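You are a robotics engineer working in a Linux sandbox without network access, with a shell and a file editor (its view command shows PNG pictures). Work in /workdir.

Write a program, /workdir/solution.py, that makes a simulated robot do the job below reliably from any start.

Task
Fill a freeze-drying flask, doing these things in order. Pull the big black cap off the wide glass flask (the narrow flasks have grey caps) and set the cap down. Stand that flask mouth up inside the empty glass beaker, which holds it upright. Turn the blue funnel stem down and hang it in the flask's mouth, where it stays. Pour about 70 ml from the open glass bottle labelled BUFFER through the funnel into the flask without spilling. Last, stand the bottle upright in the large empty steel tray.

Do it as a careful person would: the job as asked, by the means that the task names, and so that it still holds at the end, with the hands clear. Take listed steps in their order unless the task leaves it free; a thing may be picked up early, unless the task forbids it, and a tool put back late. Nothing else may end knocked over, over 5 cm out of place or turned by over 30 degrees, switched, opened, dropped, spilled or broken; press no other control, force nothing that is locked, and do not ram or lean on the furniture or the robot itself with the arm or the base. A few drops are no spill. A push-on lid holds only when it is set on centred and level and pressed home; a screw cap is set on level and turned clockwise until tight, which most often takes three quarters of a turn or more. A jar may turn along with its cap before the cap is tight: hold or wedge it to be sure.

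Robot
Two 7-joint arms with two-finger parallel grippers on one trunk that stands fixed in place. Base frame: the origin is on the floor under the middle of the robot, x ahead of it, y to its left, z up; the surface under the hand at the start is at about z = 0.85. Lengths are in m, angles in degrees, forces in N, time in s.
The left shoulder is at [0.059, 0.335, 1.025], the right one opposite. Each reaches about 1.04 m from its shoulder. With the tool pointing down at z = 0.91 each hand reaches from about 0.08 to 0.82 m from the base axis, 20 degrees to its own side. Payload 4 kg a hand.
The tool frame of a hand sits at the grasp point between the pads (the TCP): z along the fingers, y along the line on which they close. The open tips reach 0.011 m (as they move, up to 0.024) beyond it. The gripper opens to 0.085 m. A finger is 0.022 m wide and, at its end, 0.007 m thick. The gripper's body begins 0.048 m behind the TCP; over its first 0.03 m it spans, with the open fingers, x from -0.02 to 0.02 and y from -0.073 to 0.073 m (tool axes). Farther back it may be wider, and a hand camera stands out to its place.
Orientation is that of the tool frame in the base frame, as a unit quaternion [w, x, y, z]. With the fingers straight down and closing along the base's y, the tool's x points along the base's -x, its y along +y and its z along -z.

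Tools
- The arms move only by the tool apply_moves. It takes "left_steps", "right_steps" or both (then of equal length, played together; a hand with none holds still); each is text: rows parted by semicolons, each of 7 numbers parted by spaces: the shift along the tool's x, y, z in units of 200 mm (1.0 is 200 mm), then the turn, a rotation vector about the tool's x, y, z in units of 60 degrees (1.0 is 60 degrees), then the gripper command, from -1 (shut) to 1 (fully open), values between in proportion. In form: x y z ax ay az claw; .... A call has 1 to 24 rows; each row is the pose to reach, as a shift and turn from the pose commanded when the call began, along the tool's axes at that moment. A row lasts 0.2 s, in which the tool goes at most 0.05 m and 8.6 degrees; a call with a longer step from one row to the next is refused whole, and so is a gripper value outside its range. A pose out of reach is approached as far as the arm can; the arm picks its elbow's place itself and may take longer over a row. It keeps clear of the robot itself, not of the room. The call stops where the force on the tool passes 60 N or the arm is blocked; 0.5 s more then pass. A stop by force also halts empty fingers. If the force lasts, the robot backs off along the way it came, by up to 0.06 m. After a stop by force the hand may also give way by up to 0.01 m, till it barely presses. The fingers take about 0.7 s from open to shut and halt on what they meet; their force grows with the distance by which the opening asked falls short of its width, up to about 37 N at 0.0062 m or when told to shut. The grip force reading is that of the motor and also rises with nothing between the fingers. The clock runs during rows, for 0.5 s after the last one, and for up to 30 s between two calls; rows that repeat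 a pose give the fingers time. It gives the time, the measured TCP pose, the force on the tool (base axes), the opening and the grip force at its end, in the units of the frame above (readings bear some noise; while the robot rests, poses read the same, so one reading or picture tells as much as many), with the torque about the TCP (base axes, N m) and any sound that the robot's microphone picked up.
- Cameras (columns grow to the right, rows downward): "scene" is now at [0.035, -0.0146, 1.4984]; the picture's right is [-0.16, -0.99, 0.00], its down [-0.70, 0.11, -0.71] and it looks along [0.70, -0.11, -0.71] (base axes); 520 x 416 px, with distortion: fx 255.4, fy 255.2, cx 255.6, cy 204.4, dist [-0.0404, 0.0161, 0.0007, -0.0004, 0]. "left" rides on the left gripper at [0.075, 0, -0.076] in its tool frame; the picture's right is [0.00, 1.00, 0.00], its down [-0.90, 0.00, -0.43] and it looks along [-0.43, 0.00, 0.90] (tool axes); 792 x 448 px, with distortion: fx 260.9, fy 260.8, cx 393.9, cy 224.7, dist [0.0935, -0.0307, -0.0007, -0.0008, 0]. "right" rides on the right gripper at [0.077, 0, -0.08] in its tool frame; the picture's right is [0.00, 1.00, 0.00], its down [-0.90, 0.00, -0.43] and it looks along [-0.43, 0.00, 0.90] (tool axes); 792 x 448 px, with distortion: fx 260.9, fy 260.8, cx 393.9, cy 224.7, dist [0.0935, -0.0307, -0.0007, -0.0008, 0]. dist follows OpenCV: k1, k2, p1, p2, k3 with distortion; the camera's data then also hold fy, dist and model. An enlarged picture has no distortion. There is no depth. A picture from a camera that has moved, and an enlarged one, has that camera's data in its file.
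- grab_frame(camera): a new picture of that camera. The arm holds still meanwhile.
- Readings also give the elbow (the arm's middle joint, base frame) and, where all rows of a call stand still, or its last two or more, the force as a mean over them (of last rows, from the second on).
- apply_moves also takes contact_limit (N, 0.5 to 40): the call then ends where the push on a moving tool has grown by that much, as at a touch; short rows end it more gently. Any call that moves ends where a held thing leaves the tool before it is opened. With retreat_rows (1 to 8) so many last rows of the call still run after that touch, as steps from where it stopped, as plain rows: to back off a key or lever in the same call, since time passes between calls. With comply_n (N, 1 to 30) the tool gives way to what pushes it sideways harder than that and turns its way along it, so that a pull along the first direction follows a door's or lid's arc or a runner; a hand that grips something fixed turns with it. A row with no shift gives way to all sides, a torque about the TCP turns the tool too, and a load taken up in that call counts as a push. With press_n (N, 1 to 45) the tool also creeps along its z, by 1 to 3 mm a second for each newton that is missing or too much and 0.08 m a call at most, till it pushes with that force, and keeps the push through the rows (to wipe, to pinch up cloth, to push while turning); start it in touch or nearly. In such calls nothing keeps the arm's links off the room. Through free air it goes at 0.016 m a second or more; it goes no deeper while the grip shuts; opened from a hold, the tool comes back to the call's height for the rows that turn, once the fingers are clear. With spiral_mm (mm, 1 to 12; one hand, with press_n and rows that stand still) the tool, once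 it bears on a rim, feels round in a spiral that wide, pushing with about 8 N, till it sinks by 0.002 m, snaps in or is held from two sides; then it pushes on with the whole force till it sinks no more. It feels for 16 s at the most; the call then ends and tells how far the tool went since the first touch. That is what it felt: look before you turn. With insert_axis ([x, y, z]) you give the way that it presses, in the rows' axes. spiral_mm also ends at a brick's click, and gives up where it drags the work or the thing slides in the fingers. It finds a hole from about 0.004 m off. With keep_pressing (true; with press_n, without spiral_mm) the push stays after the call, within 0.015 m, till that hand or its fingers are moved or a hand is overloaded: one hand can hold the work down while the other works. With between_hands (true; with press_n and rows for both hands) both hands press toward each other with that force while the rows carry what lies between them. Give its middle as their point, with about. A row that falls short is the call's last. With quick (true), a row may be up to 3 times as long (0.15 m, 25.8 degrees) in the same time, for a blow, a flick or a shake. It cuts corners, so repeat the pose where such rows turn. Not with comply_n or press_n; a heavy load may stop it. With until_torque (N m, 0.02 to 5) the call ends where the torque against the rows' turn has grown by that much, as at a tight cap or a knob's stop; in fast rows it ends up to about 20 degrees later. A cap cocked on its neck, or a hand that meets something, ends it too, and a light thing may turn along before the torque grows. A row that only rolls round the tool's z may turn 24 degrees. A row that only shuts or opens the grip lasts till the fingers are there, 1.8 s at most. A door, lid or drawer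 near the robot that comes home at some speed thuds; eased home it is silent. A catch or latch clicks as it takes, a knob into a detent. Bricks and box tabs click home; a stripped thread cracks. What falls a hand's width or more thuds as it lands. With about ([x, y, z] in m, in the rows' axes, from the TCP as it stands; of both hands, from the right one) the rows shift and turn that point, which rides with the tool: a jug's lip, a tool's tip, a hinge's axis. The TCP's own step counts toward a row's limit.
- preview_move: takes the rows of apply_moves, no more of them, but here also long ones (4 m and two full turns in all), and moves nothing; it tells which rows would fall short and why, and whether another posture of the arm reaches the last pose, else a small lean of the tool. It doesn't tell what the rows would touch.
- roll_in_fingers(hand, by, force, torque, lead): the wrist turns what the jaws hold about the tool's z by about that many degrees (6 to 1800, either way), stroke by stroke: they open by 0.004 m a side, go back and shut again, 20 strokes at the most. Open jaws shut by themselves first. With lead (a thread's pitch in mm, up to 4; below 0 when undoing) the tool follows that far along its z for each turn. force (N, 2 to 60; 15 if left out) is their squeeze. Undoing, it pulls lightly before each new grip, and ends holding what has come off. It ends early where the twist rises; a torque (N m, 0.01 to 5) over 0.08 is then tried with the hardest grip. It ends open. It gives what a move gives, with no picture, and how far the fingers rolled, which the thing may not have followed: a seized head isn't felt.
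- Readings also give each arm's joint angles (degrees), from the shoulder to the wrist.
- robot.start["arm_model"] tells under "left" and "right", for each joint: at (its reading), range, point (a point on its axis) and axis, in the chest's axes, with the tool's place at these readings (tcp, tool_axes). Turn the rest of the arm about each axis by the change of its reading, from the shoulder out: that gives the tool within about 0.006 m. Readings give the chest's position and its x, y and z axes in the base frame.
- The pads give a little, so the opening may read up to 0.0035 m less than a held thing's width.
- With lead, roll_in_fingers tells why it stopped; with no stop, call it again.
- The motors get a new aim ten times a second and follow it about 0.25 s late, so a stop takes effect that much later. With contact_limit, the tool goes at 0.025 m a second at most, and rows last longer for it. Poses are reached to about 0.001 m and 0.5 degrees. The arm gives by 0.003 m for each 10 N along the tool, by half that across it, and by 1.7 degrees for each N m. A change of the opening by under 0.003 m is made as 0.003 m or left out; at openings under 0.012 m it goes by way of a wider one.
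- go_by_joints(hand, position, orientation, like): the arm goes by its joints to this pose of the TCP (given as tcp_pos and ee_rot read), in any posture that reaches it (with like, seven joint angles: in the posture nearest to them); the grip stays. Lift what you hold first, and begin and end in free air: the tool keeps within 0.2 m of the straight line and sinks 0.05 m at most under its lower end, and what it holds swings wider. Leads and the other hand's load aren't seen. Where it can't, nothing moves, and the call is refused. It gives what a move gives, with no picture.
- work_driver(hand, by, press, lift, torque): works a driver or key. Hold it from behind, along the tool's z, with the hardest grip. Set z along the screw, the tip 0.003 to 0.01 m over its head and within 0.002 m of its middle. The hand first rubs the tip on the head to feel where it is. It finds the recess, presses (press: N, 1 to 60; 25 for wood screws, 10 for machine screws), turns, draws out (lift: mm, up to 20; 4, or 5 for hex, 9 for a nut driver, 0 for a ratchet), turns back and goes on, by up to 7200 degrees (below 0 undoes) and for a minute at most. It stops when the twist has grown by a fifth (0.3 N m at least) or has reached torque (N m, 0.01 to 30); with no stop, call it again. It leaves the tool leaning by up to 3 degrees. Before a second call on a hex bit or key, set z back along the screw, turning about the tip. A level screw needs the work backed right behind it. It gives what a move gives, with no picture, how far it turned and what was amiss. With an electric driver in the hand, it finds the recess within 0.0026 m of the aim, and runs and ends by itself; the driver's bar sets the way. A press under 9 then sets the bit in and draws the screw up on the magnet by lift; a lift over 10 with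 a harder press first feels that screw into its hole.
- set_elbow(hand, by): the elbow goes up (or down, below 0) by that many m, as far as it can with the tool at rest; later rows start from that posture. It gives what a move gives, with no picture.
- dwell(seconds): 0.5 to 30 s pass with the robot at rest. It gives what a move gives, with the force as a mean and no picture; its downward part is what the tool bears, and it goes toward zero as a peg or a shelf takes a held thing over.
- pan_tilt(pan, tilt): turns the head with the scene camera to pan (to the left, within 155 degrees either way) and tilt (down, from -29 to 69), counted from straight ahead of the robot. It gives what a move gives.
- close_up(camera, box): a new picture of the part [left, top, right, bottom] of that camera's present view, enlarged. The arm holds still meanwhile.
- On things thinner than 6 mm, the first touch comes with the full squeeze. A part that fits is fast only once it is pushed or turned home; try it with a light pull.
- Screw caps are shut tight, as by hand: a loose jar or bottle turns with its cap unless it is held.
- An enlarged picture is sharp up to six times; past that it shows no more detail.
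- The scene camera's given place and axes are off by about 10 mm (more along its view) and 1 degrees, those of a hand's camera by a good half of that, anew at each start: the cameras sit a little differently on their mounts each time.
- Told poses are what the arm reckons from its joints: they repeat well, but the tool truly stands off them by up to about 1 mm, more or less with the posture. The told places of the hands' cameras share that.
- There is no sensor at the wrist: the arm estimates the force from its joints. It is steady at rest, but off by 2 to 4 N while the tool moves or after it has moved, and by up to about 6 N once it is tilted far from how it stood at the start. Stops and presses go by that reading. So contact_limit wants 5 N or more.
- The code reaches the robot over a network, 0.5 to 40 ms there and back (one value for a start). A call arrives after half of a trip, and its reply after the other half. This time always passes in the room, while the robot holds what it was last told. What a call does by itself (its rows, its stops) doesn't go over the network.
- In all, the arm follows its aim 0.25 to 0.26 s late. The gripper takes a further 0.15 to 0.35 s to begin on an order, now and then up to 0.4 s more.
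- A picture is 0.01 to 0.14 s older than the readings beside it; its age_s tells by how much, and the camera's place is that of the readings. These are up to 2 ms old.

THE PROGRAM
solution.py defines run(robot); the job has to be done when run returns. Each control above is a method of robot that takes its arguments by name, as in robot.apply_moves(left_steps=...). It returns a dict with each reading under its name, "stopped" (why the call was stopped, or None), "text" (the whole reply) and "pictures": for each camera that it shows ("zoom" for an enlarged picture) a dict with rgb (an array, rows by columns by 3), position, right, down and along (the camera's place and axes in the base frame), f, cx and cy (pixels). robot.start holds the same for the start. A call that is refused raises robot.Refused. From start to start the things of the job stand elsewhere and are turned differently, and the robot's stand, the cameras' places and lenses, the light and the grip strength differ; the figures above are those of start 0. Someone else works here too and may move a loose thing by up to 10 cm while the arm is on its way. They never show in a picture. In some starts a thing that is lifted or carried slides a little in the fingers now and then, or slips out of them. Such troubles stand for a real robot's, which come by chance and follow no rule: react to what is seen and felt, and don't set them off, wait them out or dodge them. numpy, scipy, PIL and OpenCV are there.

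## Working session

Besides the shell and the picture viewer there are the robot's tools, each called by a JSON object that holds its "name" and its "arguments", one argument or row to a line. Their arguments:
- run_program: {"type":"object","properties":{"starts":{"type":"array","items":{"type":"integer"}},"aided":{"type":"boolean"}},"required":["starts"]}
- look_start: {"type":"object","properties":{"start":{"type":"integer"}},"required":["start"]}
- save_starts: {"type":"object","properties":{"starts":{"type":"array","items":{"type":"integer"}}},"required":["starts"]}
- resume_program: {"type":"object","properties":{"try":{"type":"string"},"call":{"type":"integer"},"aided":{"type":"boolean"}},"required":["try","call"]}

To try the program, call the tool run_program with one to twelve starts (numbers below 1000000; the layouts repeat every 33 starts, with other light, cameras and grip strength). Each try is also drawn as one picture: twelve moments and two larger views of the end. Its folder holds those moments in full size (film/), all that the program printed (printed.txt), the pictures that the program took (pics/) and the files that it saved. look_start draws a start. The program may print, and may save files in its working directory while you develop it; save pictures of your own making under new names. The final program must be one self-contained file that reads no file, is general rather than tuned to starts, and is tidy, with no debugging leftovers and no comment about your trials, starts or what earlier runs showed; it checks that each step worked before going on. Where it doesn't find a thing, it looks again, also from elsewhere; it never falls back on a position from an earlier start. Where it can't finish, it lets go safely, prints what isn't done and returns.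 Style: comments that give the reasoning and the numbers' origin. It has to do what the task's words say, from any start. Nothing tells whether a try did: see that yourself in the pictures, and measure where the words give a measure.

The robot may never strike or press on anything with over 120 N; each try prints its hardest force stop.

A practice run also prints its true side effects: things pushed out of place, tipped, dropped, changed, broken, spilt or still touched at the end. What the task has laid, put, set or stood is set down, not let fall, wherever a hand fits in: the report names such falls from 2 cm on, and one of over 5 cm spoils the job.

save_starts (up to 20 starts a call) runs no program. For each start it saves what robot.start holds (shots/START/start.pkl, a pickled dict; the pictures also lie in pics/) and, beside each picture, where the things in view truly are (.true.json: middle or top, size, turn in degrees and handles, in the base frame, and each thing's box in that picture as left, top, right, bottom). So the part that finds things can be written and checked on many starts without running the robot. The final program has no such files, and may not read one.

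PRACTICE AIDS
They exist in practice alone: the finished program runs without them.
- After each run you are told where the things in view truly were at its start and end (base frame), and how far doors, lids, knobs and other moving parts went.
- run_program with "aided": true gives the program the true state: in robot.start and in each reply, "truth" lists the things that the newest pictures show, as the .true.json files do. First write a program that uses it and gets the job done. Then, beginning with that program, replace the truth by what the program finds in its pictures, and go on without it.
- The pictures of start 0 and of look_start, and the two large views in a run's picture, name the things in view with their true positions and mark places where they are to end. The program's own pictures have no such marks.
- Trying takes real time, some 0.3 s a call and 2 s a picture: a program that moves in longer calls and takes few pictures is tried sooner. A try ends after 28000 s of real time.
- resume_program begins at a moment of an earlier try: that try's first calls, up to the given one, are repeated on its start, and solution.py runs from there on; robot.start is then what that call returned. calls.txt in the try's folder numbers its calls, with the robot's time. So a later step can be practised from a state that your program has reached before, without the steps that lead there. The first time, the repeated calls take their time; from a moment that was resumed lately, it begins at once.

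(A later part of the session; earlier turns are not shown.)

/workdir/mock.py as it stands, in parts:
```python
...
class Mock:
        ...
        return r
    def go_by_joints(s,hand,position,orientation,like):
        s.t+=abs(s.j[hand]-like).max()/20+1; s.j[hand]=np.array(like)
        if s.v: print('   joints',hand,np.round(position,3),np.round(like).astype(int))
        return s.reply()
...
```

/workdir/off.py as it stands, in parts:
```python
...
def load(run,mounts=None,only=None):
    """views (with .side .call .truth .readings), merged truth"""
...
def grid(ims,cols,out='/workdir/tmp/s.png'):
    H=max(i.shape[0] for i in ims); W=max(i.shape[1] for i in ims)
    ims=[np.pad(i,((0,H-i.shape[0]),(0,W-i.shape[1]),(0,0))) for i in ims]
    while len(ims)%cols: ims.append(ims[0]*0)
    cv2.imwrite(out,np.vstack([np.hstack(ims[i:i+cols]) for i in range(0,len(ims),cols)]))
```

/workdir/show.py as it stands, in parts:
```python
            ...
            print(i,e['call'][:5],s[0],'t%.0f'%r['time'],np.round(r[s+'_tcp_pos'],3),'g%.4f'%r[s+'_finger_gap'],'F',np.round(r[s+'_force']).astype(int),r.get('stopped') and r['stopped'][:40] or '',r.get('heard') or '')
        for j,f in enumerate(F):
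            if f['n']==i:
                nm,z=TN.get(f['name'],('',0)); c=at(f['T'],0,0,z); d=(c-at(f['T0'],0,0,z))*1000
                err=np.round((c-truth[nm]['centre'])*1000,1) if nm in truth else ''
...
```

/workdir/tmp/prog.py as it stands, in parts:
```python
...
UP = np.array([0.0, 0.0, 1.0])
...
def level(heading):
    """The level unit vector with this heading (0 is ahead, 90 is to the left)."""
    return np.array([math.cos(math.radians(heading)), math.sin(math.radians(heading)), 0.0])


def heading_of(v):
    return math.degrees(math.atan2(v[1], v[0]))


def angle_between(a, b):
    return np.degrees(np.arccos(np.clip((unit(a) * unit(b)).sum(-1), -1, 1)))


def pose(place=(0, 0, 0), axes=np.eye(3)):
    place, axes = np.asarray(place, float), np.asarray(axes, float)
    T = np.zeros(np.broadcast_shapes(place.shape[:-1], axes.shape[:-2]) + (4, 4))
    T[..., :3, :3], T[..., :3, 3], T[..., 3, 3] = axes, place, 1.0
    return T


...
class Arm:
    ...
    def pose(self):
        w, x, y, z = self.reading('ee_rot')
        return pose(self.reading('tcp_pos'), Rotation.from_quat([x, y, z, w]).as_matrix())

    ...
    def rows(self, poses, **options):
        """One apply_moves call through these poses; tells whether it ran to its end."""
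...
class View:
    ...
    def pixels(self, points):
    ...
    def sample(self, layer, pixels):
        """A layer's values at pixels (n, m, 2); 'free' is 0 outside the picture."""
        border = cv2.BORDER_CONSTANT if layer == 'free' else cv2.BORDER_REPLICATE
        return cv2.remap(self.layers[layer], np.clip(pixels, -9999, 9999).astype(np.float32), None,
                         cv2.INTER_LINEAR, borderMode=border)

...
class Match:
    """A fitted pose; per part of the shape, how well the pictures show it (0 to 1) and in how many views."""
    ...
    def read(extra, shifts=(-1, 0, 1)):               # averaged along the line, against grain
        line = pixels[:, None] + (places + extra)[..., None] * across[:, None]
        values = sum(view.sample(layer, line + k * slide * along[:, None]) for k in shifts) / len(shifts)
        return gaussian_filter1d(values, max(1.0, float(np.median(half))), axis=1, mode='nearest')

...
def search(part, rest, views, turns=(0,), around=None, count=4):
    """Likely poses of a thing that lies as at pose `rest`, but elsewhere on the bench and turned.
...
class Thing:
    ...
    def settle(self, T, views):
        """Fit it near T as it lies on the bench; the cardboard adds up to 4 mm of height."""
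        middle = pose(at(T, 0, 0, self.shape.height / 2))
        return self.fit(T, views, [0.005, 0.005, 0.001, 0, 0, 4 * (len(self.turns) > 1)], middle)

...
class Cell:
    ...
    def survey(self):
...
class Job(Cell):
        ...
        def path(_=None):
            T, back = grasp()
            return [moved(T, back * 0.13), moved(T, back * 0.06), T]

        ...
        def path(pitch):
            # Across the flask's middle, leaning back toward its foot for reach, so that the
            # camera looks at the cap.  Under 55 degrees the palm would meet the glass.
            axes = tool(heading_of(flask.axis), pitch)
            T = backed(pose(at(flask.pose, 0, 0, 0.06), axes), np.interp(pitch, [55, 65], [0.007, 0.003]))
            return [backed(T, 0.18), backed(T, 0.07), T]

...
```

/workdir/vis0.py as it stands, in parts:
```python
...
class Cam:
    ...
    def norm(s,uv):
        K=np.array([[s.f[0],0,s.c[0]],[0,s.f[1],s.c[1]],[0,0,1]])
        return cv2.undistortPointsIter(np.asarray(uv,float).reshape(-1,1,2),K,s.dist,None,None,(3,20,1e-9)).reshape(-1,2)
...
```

```bash
cd /workdir && cat off.py t_lev2.py t_lev3.py && python hold.py runs/015* && python show.py 015_start4 | tail -90
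```

```text
"""offline access to logged runs"""
import sys,pickle,glob,numpy as np,cv2,math,os
sys.path.insert(0,'/workdir/tmp')
os.system('cat /workdir/src/p[1-9].py > /workdir/tmp/prog.py')
import prog as P
from prog import *
np.set_printoptions(precision=4,suppress=True,linewidth=200)
class R:
    Refused=Exception
    def __init__(s,start): s.start=start
    def grab_frame(s,camera): return {'pictures':{camera:s.pic}}
    def close_up(s,camera,box): return {'pictures':{'zoom':s.pic}}
def load(run,mounts=None,only=None):
    """views (with .side .call .truth .readings), merged truth"""
    L=pickle.load(open(f'/workdir/runs/{run}/log.pkl','rb')); rb=R(L[0]['reply']); cell=Cell(rb); V=[]; truth={}
    if mounts: cell.left.mount,cell.right.mount=mounts['left'],mounts['right']
    for i,e in enumerate(L):
        if 'left_tcp_pos' in e['reply']: cell.readings=e['reply']
        for t in e['reply'].get('truth') or []:
            if 'centre' in t: truth[t['name']]=t
        if e['call'] in('grab_frame','close_up') and (only is None or i+1 in only):
            pic=dict(list(e['pictures'].values())[0]); pic['rgb']=cv2.imdecode(pic['rgb'],1); rb.pic=pic
            arm=getattr(cell,e['kw']['camera']); v=cell.look(arm); v.side=arm.side; v.call=i+1; v.truth=dict(truth); v.readings=cell.readings; v.tool=arm.pose; v.gap=arm.gap; v.zoom=e['call']=='close_up'; V.append(v)
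    return V,truth
def bgr(v): return v.rgb[...,::-1].copy()
def dots(im,px,col=(0,255,0),k=1,r=8):
    for q in np.reshape(px,(-1,2)):
        if abs(q).max()<5000: cv2.circle(im,tuple((((q+.5)*k-.5)*16).round().astype(int)),r,col,-1,cv2.LINE_AA,4)
def grid(ims,cols,out='/workdir/tmp/s.png'):
    H=max(i.shape[0] for i in ims); W=max(i.shape[1] for i in ims)
    ims=[np.pad(i,((0,H-i.shape[0]),(0,W-i.shape[1]),(0,0))) for i in ims]
    while len(ims)%cols: ims.append(ims[0]*0)
    cv2.imwrite(out,np.vstack([np.hstack(ims[i:i+cols]) for i in range(0,len(ims),cols)]))
from off import *
from scipy.signal import find_peaks
runs=sys.argv[1:]; rows=[]
zs=np.arange(0,.07,.00025); az=np.arange(-60,61,1.0)
for n,run in enumerate(runs):
    L=pickle.load(open(f'runs/{run}/log.pkl','rb')); M=[e['mounts'] for e in L if 'mounts' in e][-1]
    idx=[i for i,e in enumerate(L,1) if e['call']=='close_up' and i>140]
    V,T=load(run,M,idx); c=np.array([*T['wide glass flask']['centre'][:2],.854]); h=heading_of(V[0].eye-c)
    W=c+zs[:,None,None]*UP+np.array([level(h+a) for a in az])*.0275
    U=[v.sample('grey',v.pixels(W)) for v in V]; D=[u-U[0] for u in U]; D=[d-np.median(d[:20]) for d in D]; ims=[]
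    for k,d in enumerate(D[6:],6):
        s=np.median(-gaussian_filter1d(d,2.5,axis=0,order=1),1)*2.5*2.5
        im=np.clip(128+400*d,0,255).astype(np.uint8); im=cv2.cvtColor(np.pad(im,((0,0),(0,70))),8)
        cv2.polylines(im,[np.column_stack([150+s*150,np.arange(len(s))]).astype(np.int32)],False,(0,255,0)); ims.append(im[::-1])
        print(run,k,[(round(zs[i]*1000,1),round(float(s[i]),2)) for i in find_peaks(s,height=.03)[0]])
    rows.append(np.hstack(ims))
grid(rows,1)
from off import *
from scipy.signal import find_peaks
zs=np.arange(-.004,.07,.00025); az=np.arange(-50,51,1.0); rows=[]
for run in sys.argv[1:]:
    L=pickle.load(open(f'runs/{run}/log.pkl','rb')); M=[e['mounts'] for e in L if 'mounts' in e][-1]; F=[f for f in L[0]['fits'] if f['name']=='BOTTLE' and f['by']=='settle']
    ims=[]
    for f in F[:2]+F[-1:]:
        for v in load(run,M,f['views'])[0]:
            c=f['T'][:3,3]; h=heading_of(v.eye-c); el=90-angle_between(v.eye-c-.0325*level(h)-UP*.02,UP)
            im=bgr(v); 
            px=v.pixels(c+UP*.03); s=.05*v.focal[0]/np.linalg.norm(v.eye-c-UP*.03); k=200/s; A=np.array([[k,0,200-k*px[0]],[0,k,200-k*px[1]]]); im=cv2.warpAffine(im,A,(400,400),flags=cv2.INTER_CUBIC)
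            im=np.clip((im-im.mean())*1.8+128,0,255).astype(np.uint8)
            for z in np.arange(0,.061,.01): dots(im,v.pixels(c+UP*z+np.array([level(h+a) for a in range(-90,91,15)])*.0325)@A[:,:2].T+A[:,2],r=16)
            u=v.sample('grey',v.pixels(c+zs[:,None,None]*UP+np.array([level(h+a) for a in az])*.0325)); s=np.median(-gaussian_filter1d(u,2.5,axis=0,order=1),1)*6.25
            print(run,v.call,'el %.0f'%el,[(round(float(zs[i])*1000,1),round(float(s[i]),2)) for i in find_peaks(s,height=.03,distance=8)[0]]); ims.append(im)
    rows+=ims
grid(rows,4)
015_start3
   41-42 sk cap slid l[-2. -0.  4.] g0.0584>0.058 tilt66
   90-91 beaker slid r[ 5. -0. -8.] g0.0504>0.0504 tilt0
   200-201 bottle slid r[-4.  1.  1.] g0.0676>0.0676 tilt2
   211-212 t tray slid r[24.  0. -2.] g0.0676>0.0676 tilt0
   217-218 bottle slid r[-6. -0. -0.] g0.0676>0.0672 tilt24
   230-231 t tray slid r[23.  1. -2.] g0.0672>0.0672 tilt0
   246-247 t tray slid r[24. -0. -5.] g0.0672>0.0672 tilt0
   247-248 bottle slid r[-4.  0.  1.] g0.0672>0.0672 tilt18
   259-260 t tray slid r[23.  0. -6.] g0.0672>0.0672 tilt0
   271-272 t tray slid r[ 27.   0. -20.] g0.0672>0.0672 tilt0
   272-273 t tray slid r[ 6. -0. -4.] g0.0672>0.0672 tilt0
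015_start4
   89-90 beaker slid r[  7.  -0. -10.] g0.0504>0.0504 tilt0
   225-226 t tray slid r[ -6.  -4. -15.] g0.0691>0.0691 tilt0
   226-227 t tray slid r[ 32.   2. -11.] g0.0691>0.0691 tilt0
   227-228 t tray slid r[ 8.  0. -2.] g0.0691>0.0689 tilt0
015_start5
   90-91 beaker slid r[ 7. -0. -8.] g0.0511>0.0511 tilt0
   224-225 t tray slid r[-4.  1. -3.] g0.069>0.069 tilt0
   225-226 t tray slid r[ 31.  -1. -15.] g0.069>0.069 tilt0
   226-227 t tray slid r[11.  0. -4.] g0.069>0.069 tilt0
015_start6
   f232 BOTTLE fit<fits<gauge [224, 225] s [0.17 0.18] c [1.6 0.4] d [-0.1  0.   1.2] 3.0° err [ -0.9  -7.5 -28.9]
   f233 BOTTLE fit<fits<gauge [224, 225] s [0.22 0.19] c [1.2 0.5] d [-0.3  2.7  4. ] 7.5° err [ -1.1  -8.8 -23.8]
   f234 BOTTLE fit<fits<gauge [224, 225] s [0.22 0.26] c [0.3 0.2] d [ 0.8  2.3 -0.3] 3.9° err [ -0.1 -13.7 -27.1]
   f235 BOTTLE fit<fits<gauge [224, 225] s [0.17 0.16] c [1.5 0.9] d [-0.3 -2.3  2.8] 5.8° err [ -1.1   3.8 -33.5]
   f236 BOTTLE fit<fits<gauge [224, 225] s [0.2  0.35] c [1.2 1. ] d [0.3 6.9 7.8] 7.6° err [ -0.5   9.  -26.3]
   f237 BOTTLE fit<fits<gauge [224, 225] s [0.23 0.18] c [0.5 0.3] d [0.1 1.2 0.8] 2.5° err [ -0.7  -1.2 -32.2]
   f238 BOTTLE fit<fits<gauge [224, 225] s [0.09 0.15] c [2.  1.1] d [ 0.9 -7.5  2.9] 3.3° err [  0.2  12.2 -39.6]
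   f239 BOTTLE fit<fits<gauge [224, 225] s [0.12 0.27] c [1.5 1.2] d [0.4 2.4 1.9] 1.3° err [ -0.3  18.2 -38.3]
   f240 BOTTLE fit<fits<gauge [224, 225] s [0.07 0.35] c [1.3 1.3] d [0.1 4.3 0.4] 7.3° err [ -0.6  15.6 -38.9]
   f241 BOTTLE fit<fits<gauge [224, 225] s [0.19 0.18] c [1.7 0.4] d [-0.6  2.3  2. ] 5.7° err [ -1.5 -26.4  -2.1]
   f242 BOTTLE fit<fits<gauge [224, 225] s [0.24 0.23] c [0.9 0. ] d [-1.4  0.5 -1.2] 1.7° err [ -2.4 -32.1  -2.9]
   f243 BOTTLE fit<fits<gauge [224, 225] s [0.16 0.26] c [0.1 0. ] d [ 0.1 -1.2 -0.5] 0.2° err [ -0.9 -38.4  -1.2]
   f244 BOTTLE fit<fits<gauge [224, 225] s [0.12 0.19] c [1.4 0.4] d [ 0.3 -0.4 -1.7] 4.6° err [ -0.7 -15.4 -12. ]
   f245 BOTTLE fit<fits<gauge [224, 225] s [0.19 0.59] c [1.1 0. ] d [ 0.4 -0.2 -4.2] 1.8° err [ -0.6 -19.2 -12.1]
   f246 BOTTLE fit<fits<gauge [224, 225] s [0.2  0.34] c [0.8 0.1] d [0.2 4.8 4.2] 0.8° err [ -0.7 -18.7  -2.7]
   f247 BOTTLE fit<fits<gauge [224, 225] s [0.1  0.19] c [1.9 0.6] d [-0.2 -4.3  1.4] 1.5° err [ -1.1  -5.7 -15.1]
   f248 BOTTLE fit<fits<gauge [224, 225] s [0.22 0.35] c [1.3 1. ] d [ 0.2  4.1 -3.4] 0.3° err [ -0.7  -1.2 -17.6]
   f249 BOTTLE fit<fits<gauge [224, 225] s [0.22 0.47] c [1.  0.2] d [ 0.2 -0.9  1.6] 6.4° err [ -0.7 -10.7 -11.6]
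   f250 BOTTLE fit<fits<gauge [224, 225] s [0.04 0.21] c [1.9 1. ] d [-0.3 -4.   7.3] 4.6° err [ -1.2   8.3 -15.4]
   f251 BOTTLE fit<fits<gauge [224, 225] s [0.17 0.38] c [1.3 1.2] d [0.2 3.2 4.8] 10.3° err [ -0.7  11.5 -15.5]
   f252 BOTTLE fit<fits<gauge [224, 225] s [0.18 0.31] c [1.1 1.4] d [0.2 4.  1. ] 0.7° err [ -0.7   7.8 -18.4]
   f253 BOTTLE fit<fits<gauge [224, 225] s [0.02 0.16] c [2.  1.4] d [-0.8  1.8  5.5] 4.4° err [ -1.6  27.8 -23.3]
   f254 BOTTLE fit<fits<gauge [224, 225] s [0.05 0.3 ] c [1.6 1.2] d [ 0.8 -3.6  1.4] 4.2° err [ -0.1  18.4 -25.2]
   f255 BOTTLE fit<fits<gauge [224, 225] s [0.21 0.32] c [1.2 1.3] d [-0.4 -3.6 -0.7] 5.4° err [ -1.2  13.9 -26.3]
   f256 BOTTLE fit<fits<gauge [224, 225] s [0.19 0.24] c [1.9 0.6] d [-0.3  2.  -5. ] 0.6° err [ -1.4 -20.5   4.6]
   f257 BOTTLE fit<fits<gauge [224, 225] s [0.03 0.01] c [1.2 0.1] d [ 0.6 -0.1 -1.6] 0.8° err [ -0.4 -26.5  10.3]
   f258 BOTTLE fit<fits<gauge [224, 225] s [0.23 0.  ] c [0.2 0. ] d [ 0.  -3.  -2.8] 2.4° err [ -1.  -33.9  10.1]
   f259 BOTTLE fit<fits<gauge [224, 225] s [0.12 0.24] c [2.  0.8] d [-0.4  3.  -3.4] 3.5° err [-1.5 -5.9  0. ]
   f260 BOTTLE fit<fits<gauge [224, 225] s [0.39 0.42] c [2.  0.9] d [-1.   6.9 -6.6] 5.0° err [-2.  -5.9 -0.9]
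   f261 BOTTLE fit<fits<gauge [224, 225] s [0.23 0.21] c [0.5 0.1] d [ 1.1 -4.   0.9] 2.3° err [  0.  -21.3   7.6]
   f262 BOTTLE fit<fits<gauge [224, 225] s [0.11 0.2 ] c [2. 1.] d [-0.8 -0.9 -0.5] 1.8° err [-1.8  3.9 -3.3]
   f263 BOTTLE fit<fits<gauge [224, 225] s [0.32 0.48] c [2.  1.2] d [ 0.  -1.6 -0. ] 1.2° err [-1.  -0.8 -0.5]
   f264 BOTTLE fit<fits<gauge [224, 225] s [0.16 0.22] c [1.  0.2] d [ 0.  -1.8 -1.9] 3.5° err [-1.  -5.4 -1.4]
   f265 BOTTLE fit<fits<gauge [224, 225] s [0.08 0.14] c [2.  1.2] d [-0.1 -0.9  0.3] 4.2° err [-1.1 17.6 -8.7]
   f266 BOTTLE fit<fits<gauge [224, 225] s [0.22 0.3 ] c [2.  1.4] d [-0.1 -2.6  5.6] 7.0° err [-1.  11.9 -1.1]
   f267 BOTTLE fit<fits<gauge [224, 225] s [0.14 0.32] c [1.6 1.3] d [ 1.1 -0.5 -2. ] 6.1° err [ 0.1  9.6 -7.7]
   f268 BOTTLE fit<fits<gauge [224, 225] s [0.02 0.12] c [2.  1.5] d [-1.2 -0.5 -5.8] 3.0° err [ -2.1  31.7 -21. ]
   f269 BOTTLE fit<fits<gauge [224, 225] s [0.11 0.22] c [1.9 1.3] d [ -0.2 -10.   -0.1] 1.2° err [ -1.2  18.2 -13. ]
   f270 BOTTLE fit<fits<gauge [224, 225] s [0.17 0.11] c [1.3 1.6] d [ 0.2 -3.   3.2] 2.4° err [-0.7 20.7 -8.7]
   f271 BOTTLE fit<fits<gauge [224, 225] s [0.03 0.29] c [0.2 0.9] d [ 1.1 -1.1  2.1] 2.5° err [ -0.1 -17.3  25.4]
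   f272 BOTTLE fit<fits<gauge [224, 225] s [0.   0.23] c [0. 1.] d [ 1.   6.  -1.3] 2.4° err [ -0.2 -14.2  24.3]
   f273 BOTTLE fit<fits<gauge [224, 225] s [0.   0.16] c [0.  0.1] d [ 0.  -0.6  0.6] 0.2° err [ -1.2 -25.4  27.2]
   f274 BOTTLE fit<fits<gauge [224, 225] s [0.06 0.29] c [0.2 1. ] d [ 1.4 -0.5  8.9] 1.4° err [ 0.2 -3.1 26. ]
   f275 BOTTLE fit<fits<gauge [224, 225] s [0.   0.29] c [0.  1.2] d [1.1 1.6 5.6] 1.0° err [-0.  -5.  24.9]
   f276 BOTTLE fit<fits<gauge [224, 225] s [0.09 0.1 ] c [0.8 0.2] d [ 0.6 -0.8 -4.3] 0.9° err [ -0.5 -11.8  16.1]
   f277 BOTTLE fit<fits<gauge [224, 225] s [0.04 0.11] c [1.9 1.2] d [-0.4  2.  -1. ] 0.3° err [-1.5 13.   9.8]
   f278 BOTTLE fit<fits<gauge [224, 225] s [0.12 0.15] c [1.4 1.4] d [ 0.5 -5.9 -0.5] 1.2° err [-0.6  1.2 12.6]
   f279 BOTTLE fit<fits<gauge [224, 225] s [0.17 0.26] c [1.8 1.5] d [ 0.2  6.2 -8.8] 7.9° err [-0.9  8.8  5.4]
   f280 BOTTLE fit<fits<gauge [224, 225] s [0.05 0.11] c [1.8 1.4] d [ 0.1 -4.   5.6] 6.6° err [-1.  20.7 10.2]
   f281 BOTTLE fit<fits<gauge [224, 225] s [0.05 0.13] c [1.6 1.4] d [-0.4 -3.5  2.6] 0.8° err [-1.5 17.2  9.5]
   f282 BOTTLE fit<fits<gauge [224, 225] s [0.21 0.31] c [2.  1.4] d [-0.2 -4.2 -8.9] 7.9° err [-1.2 12.1 -0.9]
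   f283 BOTTLE fit<fits<gauge [224, 225] s [0.02 0.09] c [2.  1.6] d [-1.1  0.6  1.6] 1.8° err [-2.1 39.   0. ]
   f284 BOTTLE fit<fits<gauge [224, 225] s [0.06 0.06] c [2.  1.6] d [-1.   1.3  0.9] 1.0° err [-2.  35.7  1.6]
   f285 BOTTLE fit<fits<gauge [224, 225] s [0.17 0.07] c [2.  1.7] d [-0.5 -1.1  0.5] 1.4° err [-1.5 28.8  2.3]
   f286 BOTTLE fit<fits<gauge [224, 225] s [0.  0.2] c [0.  0.9] d [-0.9 -3.4 -7.8] 4.8° err [ -2.1 -13.4  29.1]
   f287 BOTTLE fit<fits<gauge [224, 225] s [0.   0.16] c [0.  0.8] d [ 0.2 -3.9  0.9] 1.6° err [ -1.1 -18.   40.2]
   f288 BOTTLE fit<fits<gauge [224, 225] s [0.   0.15] c [0.  0.2] d [ 0.   0.8 -0.2] 0.5° err [ -1.3 -17.7  40. ]
   f289 BOTTLE fit<fits<gauge [224, 225] s [0.  0.2] c [0.  1.1] d [-0.4  0.4 -0.7] 3.0° err [-1.6  4.  30.1]
   f290 BOTTLE fit<fits<gauge [224, 225] s [0.   0.26] c [0.  1.2] d [-0.7 -4.6 -4.7] 1.0° err [-2.  -5.  28.3]
   f291 BOTTLE fit<fits<gauge [224, 225] s [0.38 0.18] c [0.2 0.8] d [-0.3 -2.5 -3. ] 1.1° err [-1.5 -7.3 31. ]
   f292 BOTTLE fit<fits<gauge [224, 225] s [0.05 0.19] c [0.2 1.2] d [1.8 0.5 2.6] 1.8° err [ 0.7 17.7 27.1]
   f293 BOTTLE fit<fits<gauge [224, 225] s [0.   0.21] c [0.  1.3] d [ 1.5 -1.  -0.3] 1.7° err [ 0.3 12.3 26.5]
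   f294 BOTTLE fit<fits<gauge [224, 225] s [0.21 0.19] c [0.4 1.4] d [ 1.  -6.3 -1.7] 2.6° err [-0.2  2.5 26.1]
   f295 BOTTLE fit<fits<gauge [224, 225] s [0.03 0.1 ] c [0.8 1.4] d [ 1.6  3.  -4.1] 3.2° err [ 0.5 33.9 14.2]
   f296 BOTTLE fit<fits<gauge [224, 225] s [0.   0.15] c [0.  1.3] d [ 1.7 -5.6  6.4] 2.5° err [ 0.6 21.3 27. ]
   f297 BOTTLE fit<fits<gauge [224, 225] s [0.19 0.07] c [0.8 1.7] d [-0.5 -4.2  1.9] 6.8° err [-1.7 18.3 23.5]
   f298 BOTTLE fit<fits<gauge [224, 225] s [0.03 0.17] c [0.7 1.6] d [-0.9 -1.8  5.3] 3.6° err [-2.  42.7 17.4]
   f299 BOTTLE fit<fits<gauge [224, 225] s [0.02 0.18] c [0.6 1.7] d [-0.5  4.6  2.6] 1.8° err [-1.7 45.2 17. ]
   f300 BOTTLE fit<fits<gauge [224, 225] s [0.13 0.12] c [1.2 1.9] d [ 0.5  8.1 -3.8] 6.0° err [-0.6 44.2 11.6]
226 apply r t500 [ 0.436 -0.294  0.949] g0.0691 F [ 2  2 -5]  
227 apply r t502 [ 0.436 -0.295  0.915] g0.0691 F [ 2  4 -4]  
228 apply r t503 [ 0.436 -0.295  0.906] g0.0689 F [ 1  3 -5] stopped in row 5 (right hand): the force 
229 dwell r t504 [ 0.436 -0.295  0.906] g0.0689 F [ 1  3 -5]  
230 apply r t506 [ 0.436 -0.295  0.906] g0.0852 F [ 1  2 -3]  
231 apply r t508 [ 0.436 -0.37   0.943] g0.0852 F [ 2  4 -4]  
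   f301 BOTTLE fit<settle<find [232, 233] s [0.61 0.52] c [2. 2.] d [-1.2 -2.4  0.9] 0.0° err [-0.1  0.7 -0.1]
   f302 BOTTLE fit<settle<find [232, 233] s [0.14 0.13] c [0.8 1. ] d [-2.7 -5.1 -0.1] 0.0° err [-15.7 -86.   -1.1]
   f303 BOTTLE fit<settle<find [232, 233] s [0.27 0.08] c [2. 2.] d [-2.   0.5  0. ] 0.0° err [187.   95.6  -1. ]
   f304 BOTTLE fit<settle<find [232, 233] s [0.25 0.2 ] c [2. 2.] d [-3.2 -3.4  0.4] 0.0° err [173.9 125.7  -0.6]
   f305 BOTTLE fit<settle<find [232, 233] s [0.6  0.52] c [2. 2.] d [ 2.2  8.3 -0.4] 0.0° err [-0.4 -0.5  0.5]
   f306 TRAY fit<settle<find [232, 233] s [0.6  0.68] c [1.4 1.4] d [-1.7 -1.   0.3] 0.0° err [-0.9  0.8  0.3]
   f307 TRAY fit<settle<find [232, 233] s [0.36 0.37] c [1.5 1.5] d [ 0.2 -0.1 -0.1] 0.0° err [-33.1   9.7  -0.1]
   f308 TRAY fit<settle<find [232, 233] s [0.42 0.39] c [1.4 1.4] d [-3.6  0.2  0.1] 0.0° err [17.2 -4.   0.1]
   f309 TRAY fit<settle<find [232, 233] s [0.38 0.34] c [1.4 1.4] d [-0.3  0.3  0.1] 0.0° err [ 46.4 -11.9   0.1]
   f310 TRAY fit<settle<find [232, 233] s [0.61 0.67] c [1.4 1.4] d [0.4 1.3 1.4] 0.0° err [-0.8  1.1  0. ]
234 go_by l t514 [-0.175  0.013  1.732] g0.0497 F [-3 -1 -1]  
235 go_by l t517 [0.365 0.27  1.547] g0.0497 F [-3 -1  1]  
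236 go_by l t520 [0.3  0.56 1.22] g0.0497 F [-2  0  2]  
237 apply r t522 [ 0.436 -0.37   1.055] g0.0852 F [ 3  2 -4]  
238 go_by r t526 [ 0.3   -0.561  1.22 ] g0.0852 F [ 1  1 -5]  
```

View /workdir/runs/015_start4/film.png

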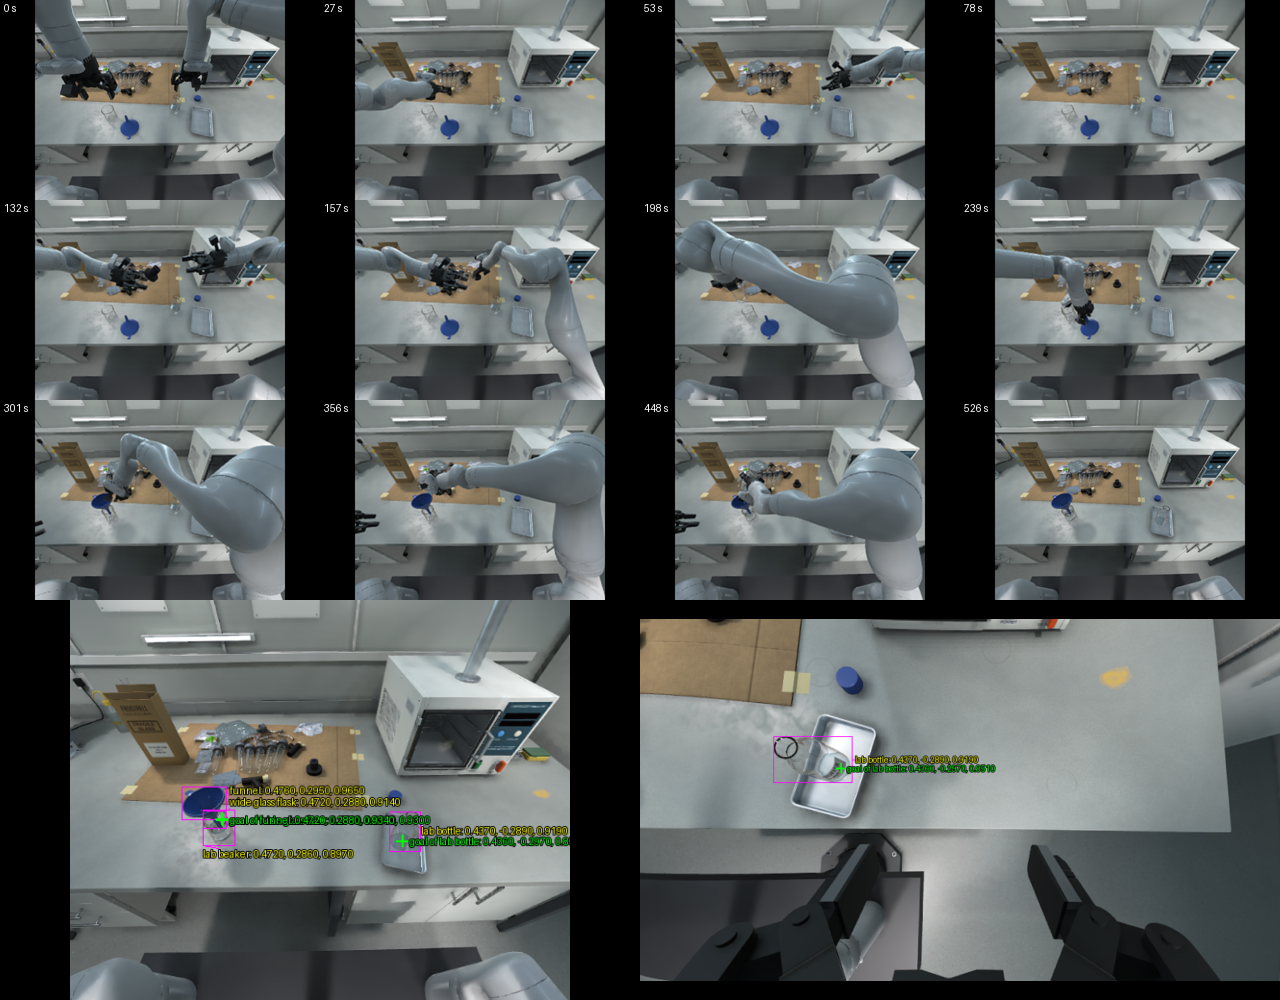

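```bash
cd /workdir && python - <<'E'
import re
s=open('show.py').read()
s=s.replace("""        for j,f in enumerate(F):
            if f['n']==i:
""","""        mine=[(j,f) for j,f in enumerate(F) if f['n']==i]; groups={}
        for j,f in mine: groups.setdefault((f['name'],f['by']),[]).append((j,f))
        keep=[]
        for g in groups.values():
            if len(g)>3 and '-a' not in a: g=g[:1]*(len(g)>20)+g[-1:]*(len(g)==5)+sorted(g,key=lambda jf:-Match(None,jf[1]['scores'],jf[1]['cover']).merit)[:1+(len(g)>20)]
            keep+=[j for j,_ in g]
        for j,f in mine:
            if j in keep:
""")
open('show.py','w').write(s)
E
cat > t_lev2.py <<'E'
from off import *
from scipy.signal import find_peaks
runs=sys.argv[1:]; rows=[]
zs=np.arange(0,.07,.00025); az=np.arange(-60,61,1.0)
def doses(run):
    L=pickle.load(open(f'runs/{run}/log.pkl','rb')); M=[e['mounts'] for e in L if 'mounts' in e][-1]
    idx=[i for i,e in enumerate(L,1) if e['call']=='close_up' and L[i-2]['call']=='dwell' and L[i-2]['kw']['seconds']>1.5]
    first=max(i for i,e in enumerate(L,1) if e['call']=='close_up' and i<idx[0])
    return load(run,M,[first]+idx)
if __name__=='__main__':
  for n,run in enumerate(runs):
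    V,T=doses(run); c=np.array([*T['wide glass flask']['centre'][:2],.854]); h=heading_of(V[0].eye-c)
    W=c+zs[:,None,None]*UP+np.array([level(h+a) for a in az])*.0275
    U=[v.sample('grey',v.pixels(W)) for v in V]; D=[u-U[0] for u in U]; D=[d-np.median(d[:20]) for d in D]; ims=[]
    print(run,'elev %.0f dist %.2f'%(90-angle_between(V[0].eye-c-UP*.03,UP),np.linalg.norm(V[0].eye-c)),[v.call for v in V])
    for k,d in list(enumerate(D))[7:14]:
        s=np.median(-gaussian_filter1d(d,2.5,axis=0,order=1),1)*2.5*2.5
        im=np.clip(128+400*d,0,255).astype(np.uint8); im=cv2.cvtColor(np.pad(im,((0,0),(0,70))),8)
        cv2.polylines(im,[np.column_stack([150+s*100,np.arange(len(s))]).astype(np.int32)],False,(0,255,0)); ims.append(im[::-1])
        print(run,k,[(round(float(zs[i])*1000,1),round(float(s[i]),2)) for i in find_peaks(s,height=.03)[0]])
    rows.append(np.hstack(ims))
  grid(rows,1)
E
python t_lev2.py 015_start3 015_start4 015_start5
```

```text
015_start3 elev 30 dist 0.40 [161, 164, 167, 170, 173, 176, 179, 182, 185, 188, 191, 194, 197]
015_start3 7 []
015_start3 8 [(10.5, 0.1)]
015_start3 9 [(10.8, 0.15), (11.8, 0.12), (19.0, 0.14), (19.5, 0.14), (23.0, 0.05), (33.8, 0.04)]
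015_start3 10 [(11.0, 0.17), (11.8, 0.14), (27.2, 0.1), (28.0, 0.1), (29.2, 0.06), (30.2, 0.09), (34.0, 0.04)]
015_start3 11 [(10.8, 0.15), (11.5, 0.13), (33.0, 0.2), (35.0, 0.09)]
015_start3 12 [(11.5, 0.16), (34.2, 0.26)]
015_start4 elev 30 dist 0.41 [161, 164, 167, 170, 173, 176, 179, 182, 185, 188, 191, 194, 197, 200, 203, 206, 209]
015_start4 7 []
015_start4 8 [(12.0, 0.16), (13.5, 0.13), (16.8, 0.23)]
015_start4 9 [(11.8, 0.29), (13.0, 0.14), (13.5, 0.14), (27.5, 0.14), (30.2, 0.11), (35.0, 0.04), (35.5, 0.04), (36.0, 0.04)]
015_start4 10 [(11.8, 0.29), (13.2, 0.12), (32.8, 0.04), (35.5, 0.18), (38.0, 0.08)]
015_start4 11 [(11.8, 0.3), (13.0, 0.13), (42.0, 0.15), (44.8, 0.05)]
015_start4 12 [(11.8, 0.15), (13.0, 0.09), (13.5, 0.09), (48.8, 0.22)]
015_start4 13 [(11.8, 0.3), (13.5, 0.08), (32.5, 0.03), (50.8, 0.16), (54.2, 0.06)]
015_start5 elev 30 dist 0.39 [160, 163, 166, 169, 172, 175, 178, 181, 184, 187, 190, 193, 196, 199, 202, 205, 208]
015_start5 7 []
015_start5 8 [(12.5, 0.18)]
015_start5 9 [(12.5, 0.05), (24.8, 0.13), (25.2, 0.12), (27.5, 0.03), (35.0, 0.04)]
015_start5 10 [(12.8, 0.05), (34.2, 0.17)]
015_start5 11 [(12.8, 0.05), (39.8, 0.13), (40.2, 0.14), (41.5, 0.11), (42.5, 0.08)]
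015_start5 12 [(44.5, 0.03), (45.0, 0.04), (46.8, 0.25)]
015_start5 13 [(47.0, 0.03), (49.2, 0.21)]
```

View /workdir/tmp/s.png

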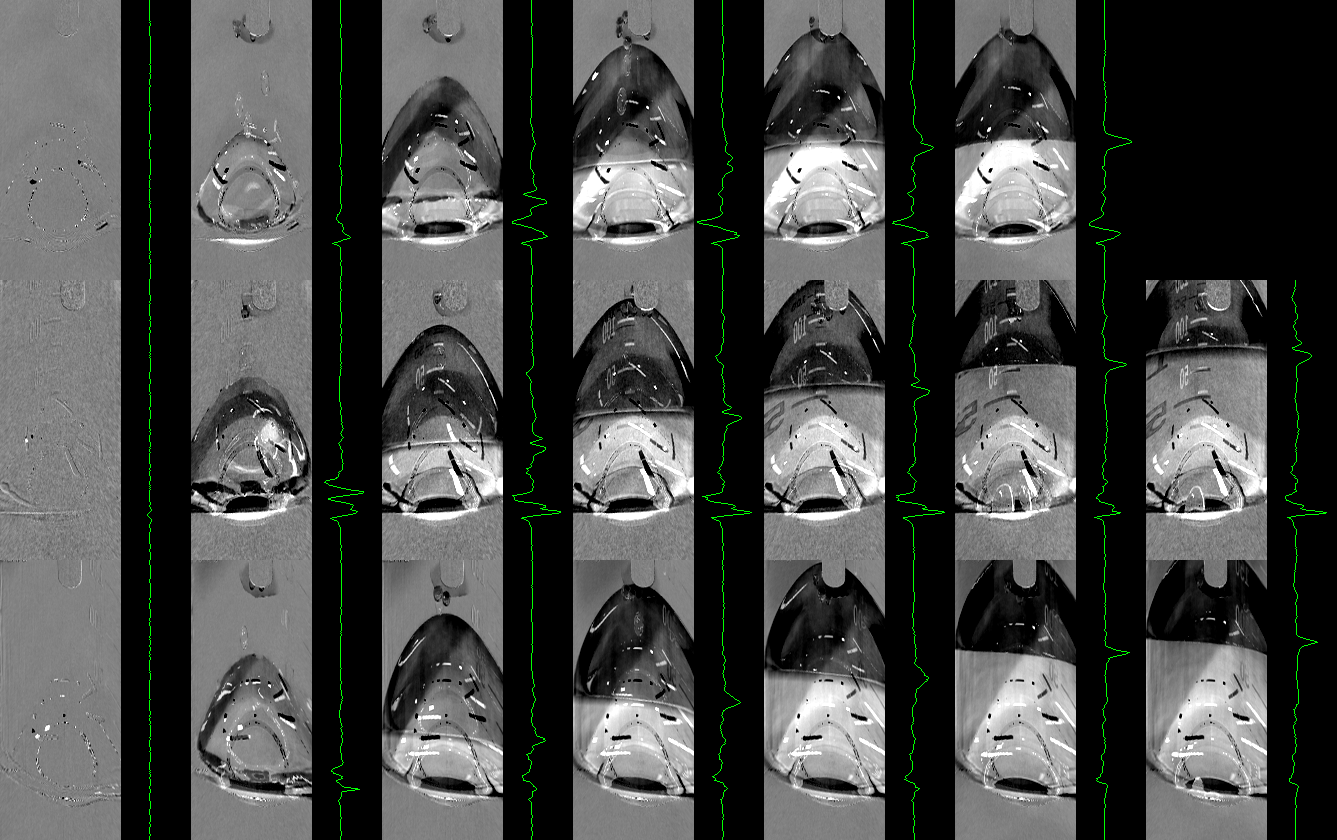

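```bash
cd /workdir
cat > replay.py <<'E'
"""offline replay of a logged run: job=replay(run) runs the survey from the logged replies"""
from off import *
class End(Exception): pass
class Rp:
    class Refused(Exception): pass
    def __init__(s,run):
        s.L=pickle.load(open(f'/workdir/runs/{run}/log.pkl','rb')); s.i=0
        s.start=s.L[0].get('start') or pickle.load(open(f"/workdir/shots/{int(run.split('start')[1])}/start.pkl",'rb'))
    def __getattr__(s,k):
        def g(**kw):
            if s.i>=len(s.L): raise End()
            e=s.L[s.i]
            if k=='go_by_joints' and (e['call']!=k or np.abs(np.subtract(e['kw']['like'],kw['like'])).max()>1) and any(np.abs(np.subtract(r['like'],kw['like'])).max()<1 for r in s.L[0].get('refused',[])): raise s.Refused()
            if e['call']!=k: raise End(f'{s.i}: {k} vs {e["call"]}')
            s.i+=1; r=dict(e['reply']); r['pictures']={a:{x:(cv2.imdecode(y,1) if x=='rgb' else y) for x,y in b.items()} for a,b in e['pictures'].items()}
            return r
        return g
E
python show.py 015_start6 | tail -30; cat mock.py | head -80
```

```text
1 go_by r t5 [ 0.3  -0.56  1.22] g0.0852 F [-1  0  0]  
2 go_by l t12 [0.33  0.32  1.154] g0.0852 F [0 0 1]  
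4 go_by l t14 [0.372 0.149 1.135] g0.0852 F [0 2 2]  
6 go_by l t19 [0.625 0.295 1.061] g0.0852 F [2 0 1]  
8 go_by l t22 [0.684 0.176 1.109] g0.0852 F [1 0 1]  
10 go_by l t28 [0.537 0.185 1.063] g0.0852 F [0 2 1]  
12 go_by l t30 [0.685 0.153 1.201] g0.0852 F [-1  2  1]  
13 go_by l t33 [0.602 0.081 1.092] g0.0852 F [0 2 0]  
15 go_by l t41 [0.754 0.337 1.443] g0.0852 F [0 3 2]  
16 go_by l t45 [0.3  0.56 1.22] g0.0852 F [-2  2  1]  
17 go_by r t47 [ 0.341 -0.42   1.16 ] g0.0852 F [-1  0 -1]  
19 go_by r t49 [ 0.372 -0.229  1.136] g0.0852 F [ 0 -1 -1]  
21 go_by r t52 [ 0.556 -0.181  1.071] g0.0852 F [ 0  2 -1]  
23 go_by r t54 [ 0.565 -0.21   1.163] g0.0852 F [ 1  1 -2]  
24 go_by r t58 [ 0.615 -0.083  1.087] g0.0852 F [ 0  1 -2]  
26 go_by r t61 [ 0.579 -0.054  1.057] g0.0852 F [-1  0 -1]  
27 go_by r t64 [ 0.554 -0.03   1.092] g0.0852 F [ 0 -1 -1]  
29 go_by r t67 [ 0.415 -0.244  1.086] g0.0852 F [-1 -1 -2]  
31 go_by r t78 [ 0.3  -0.56  1.22] g0.0852 F [1 0 0]  
32 go_by l t90 [0.329 0.32  1.154] g0.0852 F [ 2  3 -1]  
34 go_by l t91 [0.372 0.149 1.135] g0.0852 F [1 2 1]  
36 go_by l t97 [0.626 0.295 1.061] g0.0852 F [1 0 0]  
38 go_by l t100 [0.684 0.176 1.108] g0.0852 F [1 3 0]  
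40 go_by l t106 [0.537 0.185 1.062] g0.0852 F [0 2 1]  
42 go_by l t109 [0.685 0.153 1.198] g0.0852 F [-1  2  4]  
43 go_by l t112 [0.603 0.08  1.092] g0.0852 F [-1  2  1]  
45 go_by l t119 [0.754 0.337 1.442] g0.0852 F [0 4 3]  
46 go_by l t124 [0.3  0.56 1.22] g0.0852 F [-1  2  2]  
"""kinematic stand-in for the robot, for planner tests"""
import sys,pickle,numpy as np
sys.path.insert(0,'/workdir/tmp')
import prog as P
from scipy.spatial.transform import Rotation
class Refused(Exception): pass
class Mock:
    Refused=Refused
    def __init__(s,n,verbose=False):
        s.start=pickle.load(open(f'/workdir/shots/{n}/start.pkl','rb')); s.j={h:np.array(s.start[h+'_joint angles']) for h in('left','right')}
        s.gap={'left':.085,'right':.085}; s.t=0; s.v=verbose; s.calls=0; s.width={'left':0,'right':0}
    def reply(s):
        r={'stopped':None,'time':s.t}; s.calls+=1
        for h in s.j:
            T=P.forward(h,s.j[h])[0]; x,y,z,w=Rotation.from_matrix(T[:3,:3]).as_quat()
            r.update({h+'_tcp_pos':T[:3,3],h+'_ee_rot':[w,x,y,z],h+'_joint angles':s.j[h],h+'_finger_gap':s.gap[h]})
        return r
    def go_by_joints(s,hand,position,orientation,like):
        s.t+=abs(s.j[hand]-like).max()/20+1; s.j[hand]=np.array(like)
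        if s.v: print('   joints',hand,np.round(position,3),np.round(like).astype(int))
        return s.reply()
    def apply_moves(s,left_steps=None,right_steps=None,**kw):
        for h,t in(('left',left_steps),('right',right_steps)):
            if t is None: continue
            T0=P.forward(h,s.j[h])[0]
            for row in t.split(';'):
                r=np.array(row.split(),float); T=T0@P.pose(r[:3]*.2,Rotation.from_rotvec(np.radians(r[3:6]*60)).as_matrix())
                s.j[h]=P.follow(h,s.j[h][None],T[None])[0][0]; s.t+=.2; s.gap[h]=max((r[6]+1)/2*.085,s.width[h] if r[6]<-.99 else 0)
        return s.reply()
    def grab_frame(s,camera): return {'pictures':s.start['pictures']}

import json,glob,time,traceback
def layout(n):
    T={}
    for f in glob.glob(f'/workdir/shots/{n}/pics/*.true.json'):
        for t in json.load(open(f))['things']:
            if 'centre' in t: T[t['name']]=t
    return T
def stub(job,rb,T,rng=None):
    def xy(n,d): 
        c=np.array(T[n]['centre'][:2]) if n in T else np.array(d)
        return c
    f=xy('wide glass flask',[.76,.07]); sh=f-[.76,.07]
    def survey():
        job.park(job.right)
        for arm in(job.left,job.right):
            n=len(list(job.tour(arm))); job.park(arm)
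            if n<6: print('  tour',arm.side,n)
        job.flask.pose=P.pose([*f,0],P.turn(P.UP,-26))@P.LYING
        job.sheet.pose=P.pose([.572+sh[0],-.24+sh[1],.854],P.turn(P.UP,-4.4))
        for t,n,d in((job.beaker,'lab beaker',(.45,.05)),(job.funnel,'funnel',(.45,.3)),(job.bottle,'lab bottle',(.5,-.45)),(job.tray,'steel instrument tray',(.4,-.25))):
            t.pose=P.pose([*xy(n,d),.85],P.turn(P.UP,T[n]['yaw'] if n in T else 0))
        job.furnish()
        if rng is not None:
            t=[job.flask,job.beaker,job.beaker,job.funnel,job.bottle,job.tray][rng.integers(6)]; p0=t.pose
            for k in range(100):
                t.pose=P.moved(p0,P.level(rng.uniform(0,360))*rng.uniform(.06,.1))
                if t.place[0]>.335+sh[0] and all(np.linalg.norm((o.place-t.place)[:2])>min(o.shape.radius,.08)+min(t.shape.radius,.08)+.02 for o in job.placed() if o is not t) and min(b.distance(t.place+P.UP*.02) for b in job.furniture+([job.clutter] if t is not job.flask else []))>t.shape.radius+.01: break
            else: t.pose=p0
            job.note_moved=(t.name,t.place.round(2))
    job.survey=survey; job.look=lambda *a,**k:(job.notes.append(a[1:] and (round(90-float(P.angle_between(P.at(a[0].pose,.077,0,-.08)-a[1],P.UP))),round(P.heading_of(a[1]-P.at(a[0].pose,.077,0,-.08))-P.heading_of(job.right.pose[:3,2])),round(float(np.linalg.norm(P.at(a[0].pose,.077,0,-.08)-a[1])),2))),None)[1]; job.notes=[]; job.confirm=lambda *a:True; job.dose=lambda k:job.look(job.left,job.flask.place+P.UP*.03) or job.right.slide(job.pouring(k,70),job.pouring(k,85),job.pouring(k,100)); job.gauge=lambda *a:True; job.make_sure=lambda c,t:(job.see_flask(0) if c==job.see_flask else True)
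    def see_flask(v): job.flask.pose=P.pose(job.beaker.place+P.UP*.004); return True
    job.see_flask=see_flask; job.see_funnel=lambda v:True
    g=P.Arm.grip
    for arm in(job.left,job.right):
        def grip(thing,width,arm=arm): rb.width[arm.side]=width; return g(arm,thing,width)
        arm.grip=grip
    job.set_down=lambda arm,T:arm.slide(T)
    rb.dwell=lambda seconds:rb.reply()
    if hasattr(P,'Gauge'): pass
    if os.path.exists('/workdir/mock_extra.py'): exec(open('/workdir/mock_extra.py').read())
import os,io,contextlib
if __name__=='__main__':
    v='-v' in sys.argv; mv='-m' in sys.argv
    for n in [int(a) for a in sys.argv[1:] if a[0]!='-']:
        rb=Mock(n%33,v); job=P.Job(rb); stub(job,rb,layout(n%33),np.random.default_rng(n) if mv else None); t=time.time(); out='ok'
        for name in 'survey pull_cap put_cap stand_flask hang_funnel pour put_bottle'.split():
            if v: print(name,round(time.time()-t,1))
            try:
                with contextlib.redirect_stdout(sys.stdout if v or name=='survey' else io.StringIO()): getattr(job,name)()
```

```bash
cd /workdir && cat > tmp/r6.py <<'E'
import sys; sys.path.insert(0,'/workdir')
from replay import *
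rb=Rp('015_start6'); job=Job(rb)
f0=Thing.find
def find(self,views,near=None):
    ms=[self.settle(T,views) for T in search(self.shape.parts[0],self.rest,views,self.turns,None)]
    print(self.name,len(views),[(m.pose[:2,3].round(3).tolist(),m.scores.round(2).tolist(),m.cover.round(1).tolist()) for m in ms])
    return f0(self,views,near)
Thing.find=find
job.go=None
try: job.survey()
except End as e: print('end',e,rb.i)
for t in job.things+[job.sheet]: print(t.name,None if t.pose is None else (t.middle,heading_of(t.axis)))
E
python tmp/r6.py
```

```text
cardboard sheet 12 [([0.621, -0.24], [0.65], [9.0]), ([0.653, 0.167], [0.45], [9.3]), ([0.621, -0.24], [0.63], [9.1]), ([0.622, -0.241], [0.64], [9.0])]
wide flask 12 [([1.084, 0.236], [0.22, 0.26], [6.2, 4.8]), ([0.769, 0.032], [0.27, 0.1], [9.8, 9.2]), ([1.101, 0.192], [0.29, 0.25], [6.4, 4.4]), ([0.718, 0.035], [0.26, 0.1], [9.9, 10.1])]
wide flask 6 [([0.988, 0.021], [0.32, 0.26], [3.8, 3.1]), ([0.752, 0.03], [0.28, 0.1], [5.5, 5.1]), ([0.855, 0.238], [0.3, 0.17], [5.5, 4.6]), ([0.958, -0.023], [0.36, 0.24], [3.9, 3.1])]
beaker 12 [([0.59, -0.209], [0.69, 0.42], [6.6, 7.7]), ([0.912, 0.383], [0.14, 0.17], [2.5, 4.2]), ([0.927, 0.106], [0.14, 0.23], [5.8, 7.4]), ([0.833, 0.345], [0.13, 0.07], [3.8, 5.7])]
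funnel 12 [([0.477, 0.16], [0.58], [7.3]), ([0.799, 0.305], [0.21], [7.1]), ([0.477, 0.16], [0.58], [7.3]), ([0.8, 0.306], [0.21], [7.0])]
bottle 12 [([0.507, -0.394], [0.86, 0.39], [3.0, 4.1]), ([0.865, 0.184], [0.2, 0.21], [4.5, 7.0]), ([0.857, 0.162], [0.16, 0.21], [5.4, 7.4]), ([0.904, 0.209], [0.15, 0.25], [4.4, 6.1])]
tray 12 [([0.429, -0.194], [0.68, 0.74], [6.3, 6.3]), ([0.915, 0.285], [0.18, 0.21], [6.5, 6.5]), ([0.94, 0.117], [0.13, 0.27], [7.1, 7.1]), ([0.869, 0.144], [0.17, 0.2], [8.2, 8.2])]
wide flask (array([0.8927, 0.0264, 0.8855]), 151.20391165275544)
black cap None
beaker (array([ 0.5897, -0.2091,  0.8969]), 0.0)
funnel (array([0.4768, 0.1598, 0.914 ]), 0.0)
bottle (array([ 0.5069, -0.3945,  0.918 ]), 0.0)
tray (array([ 0.4293, -0.1945,  0.8613]), 0.0)
cardboard sheet (array([ 0.6213, -0.2401,  0.8554]), 0.0)
```

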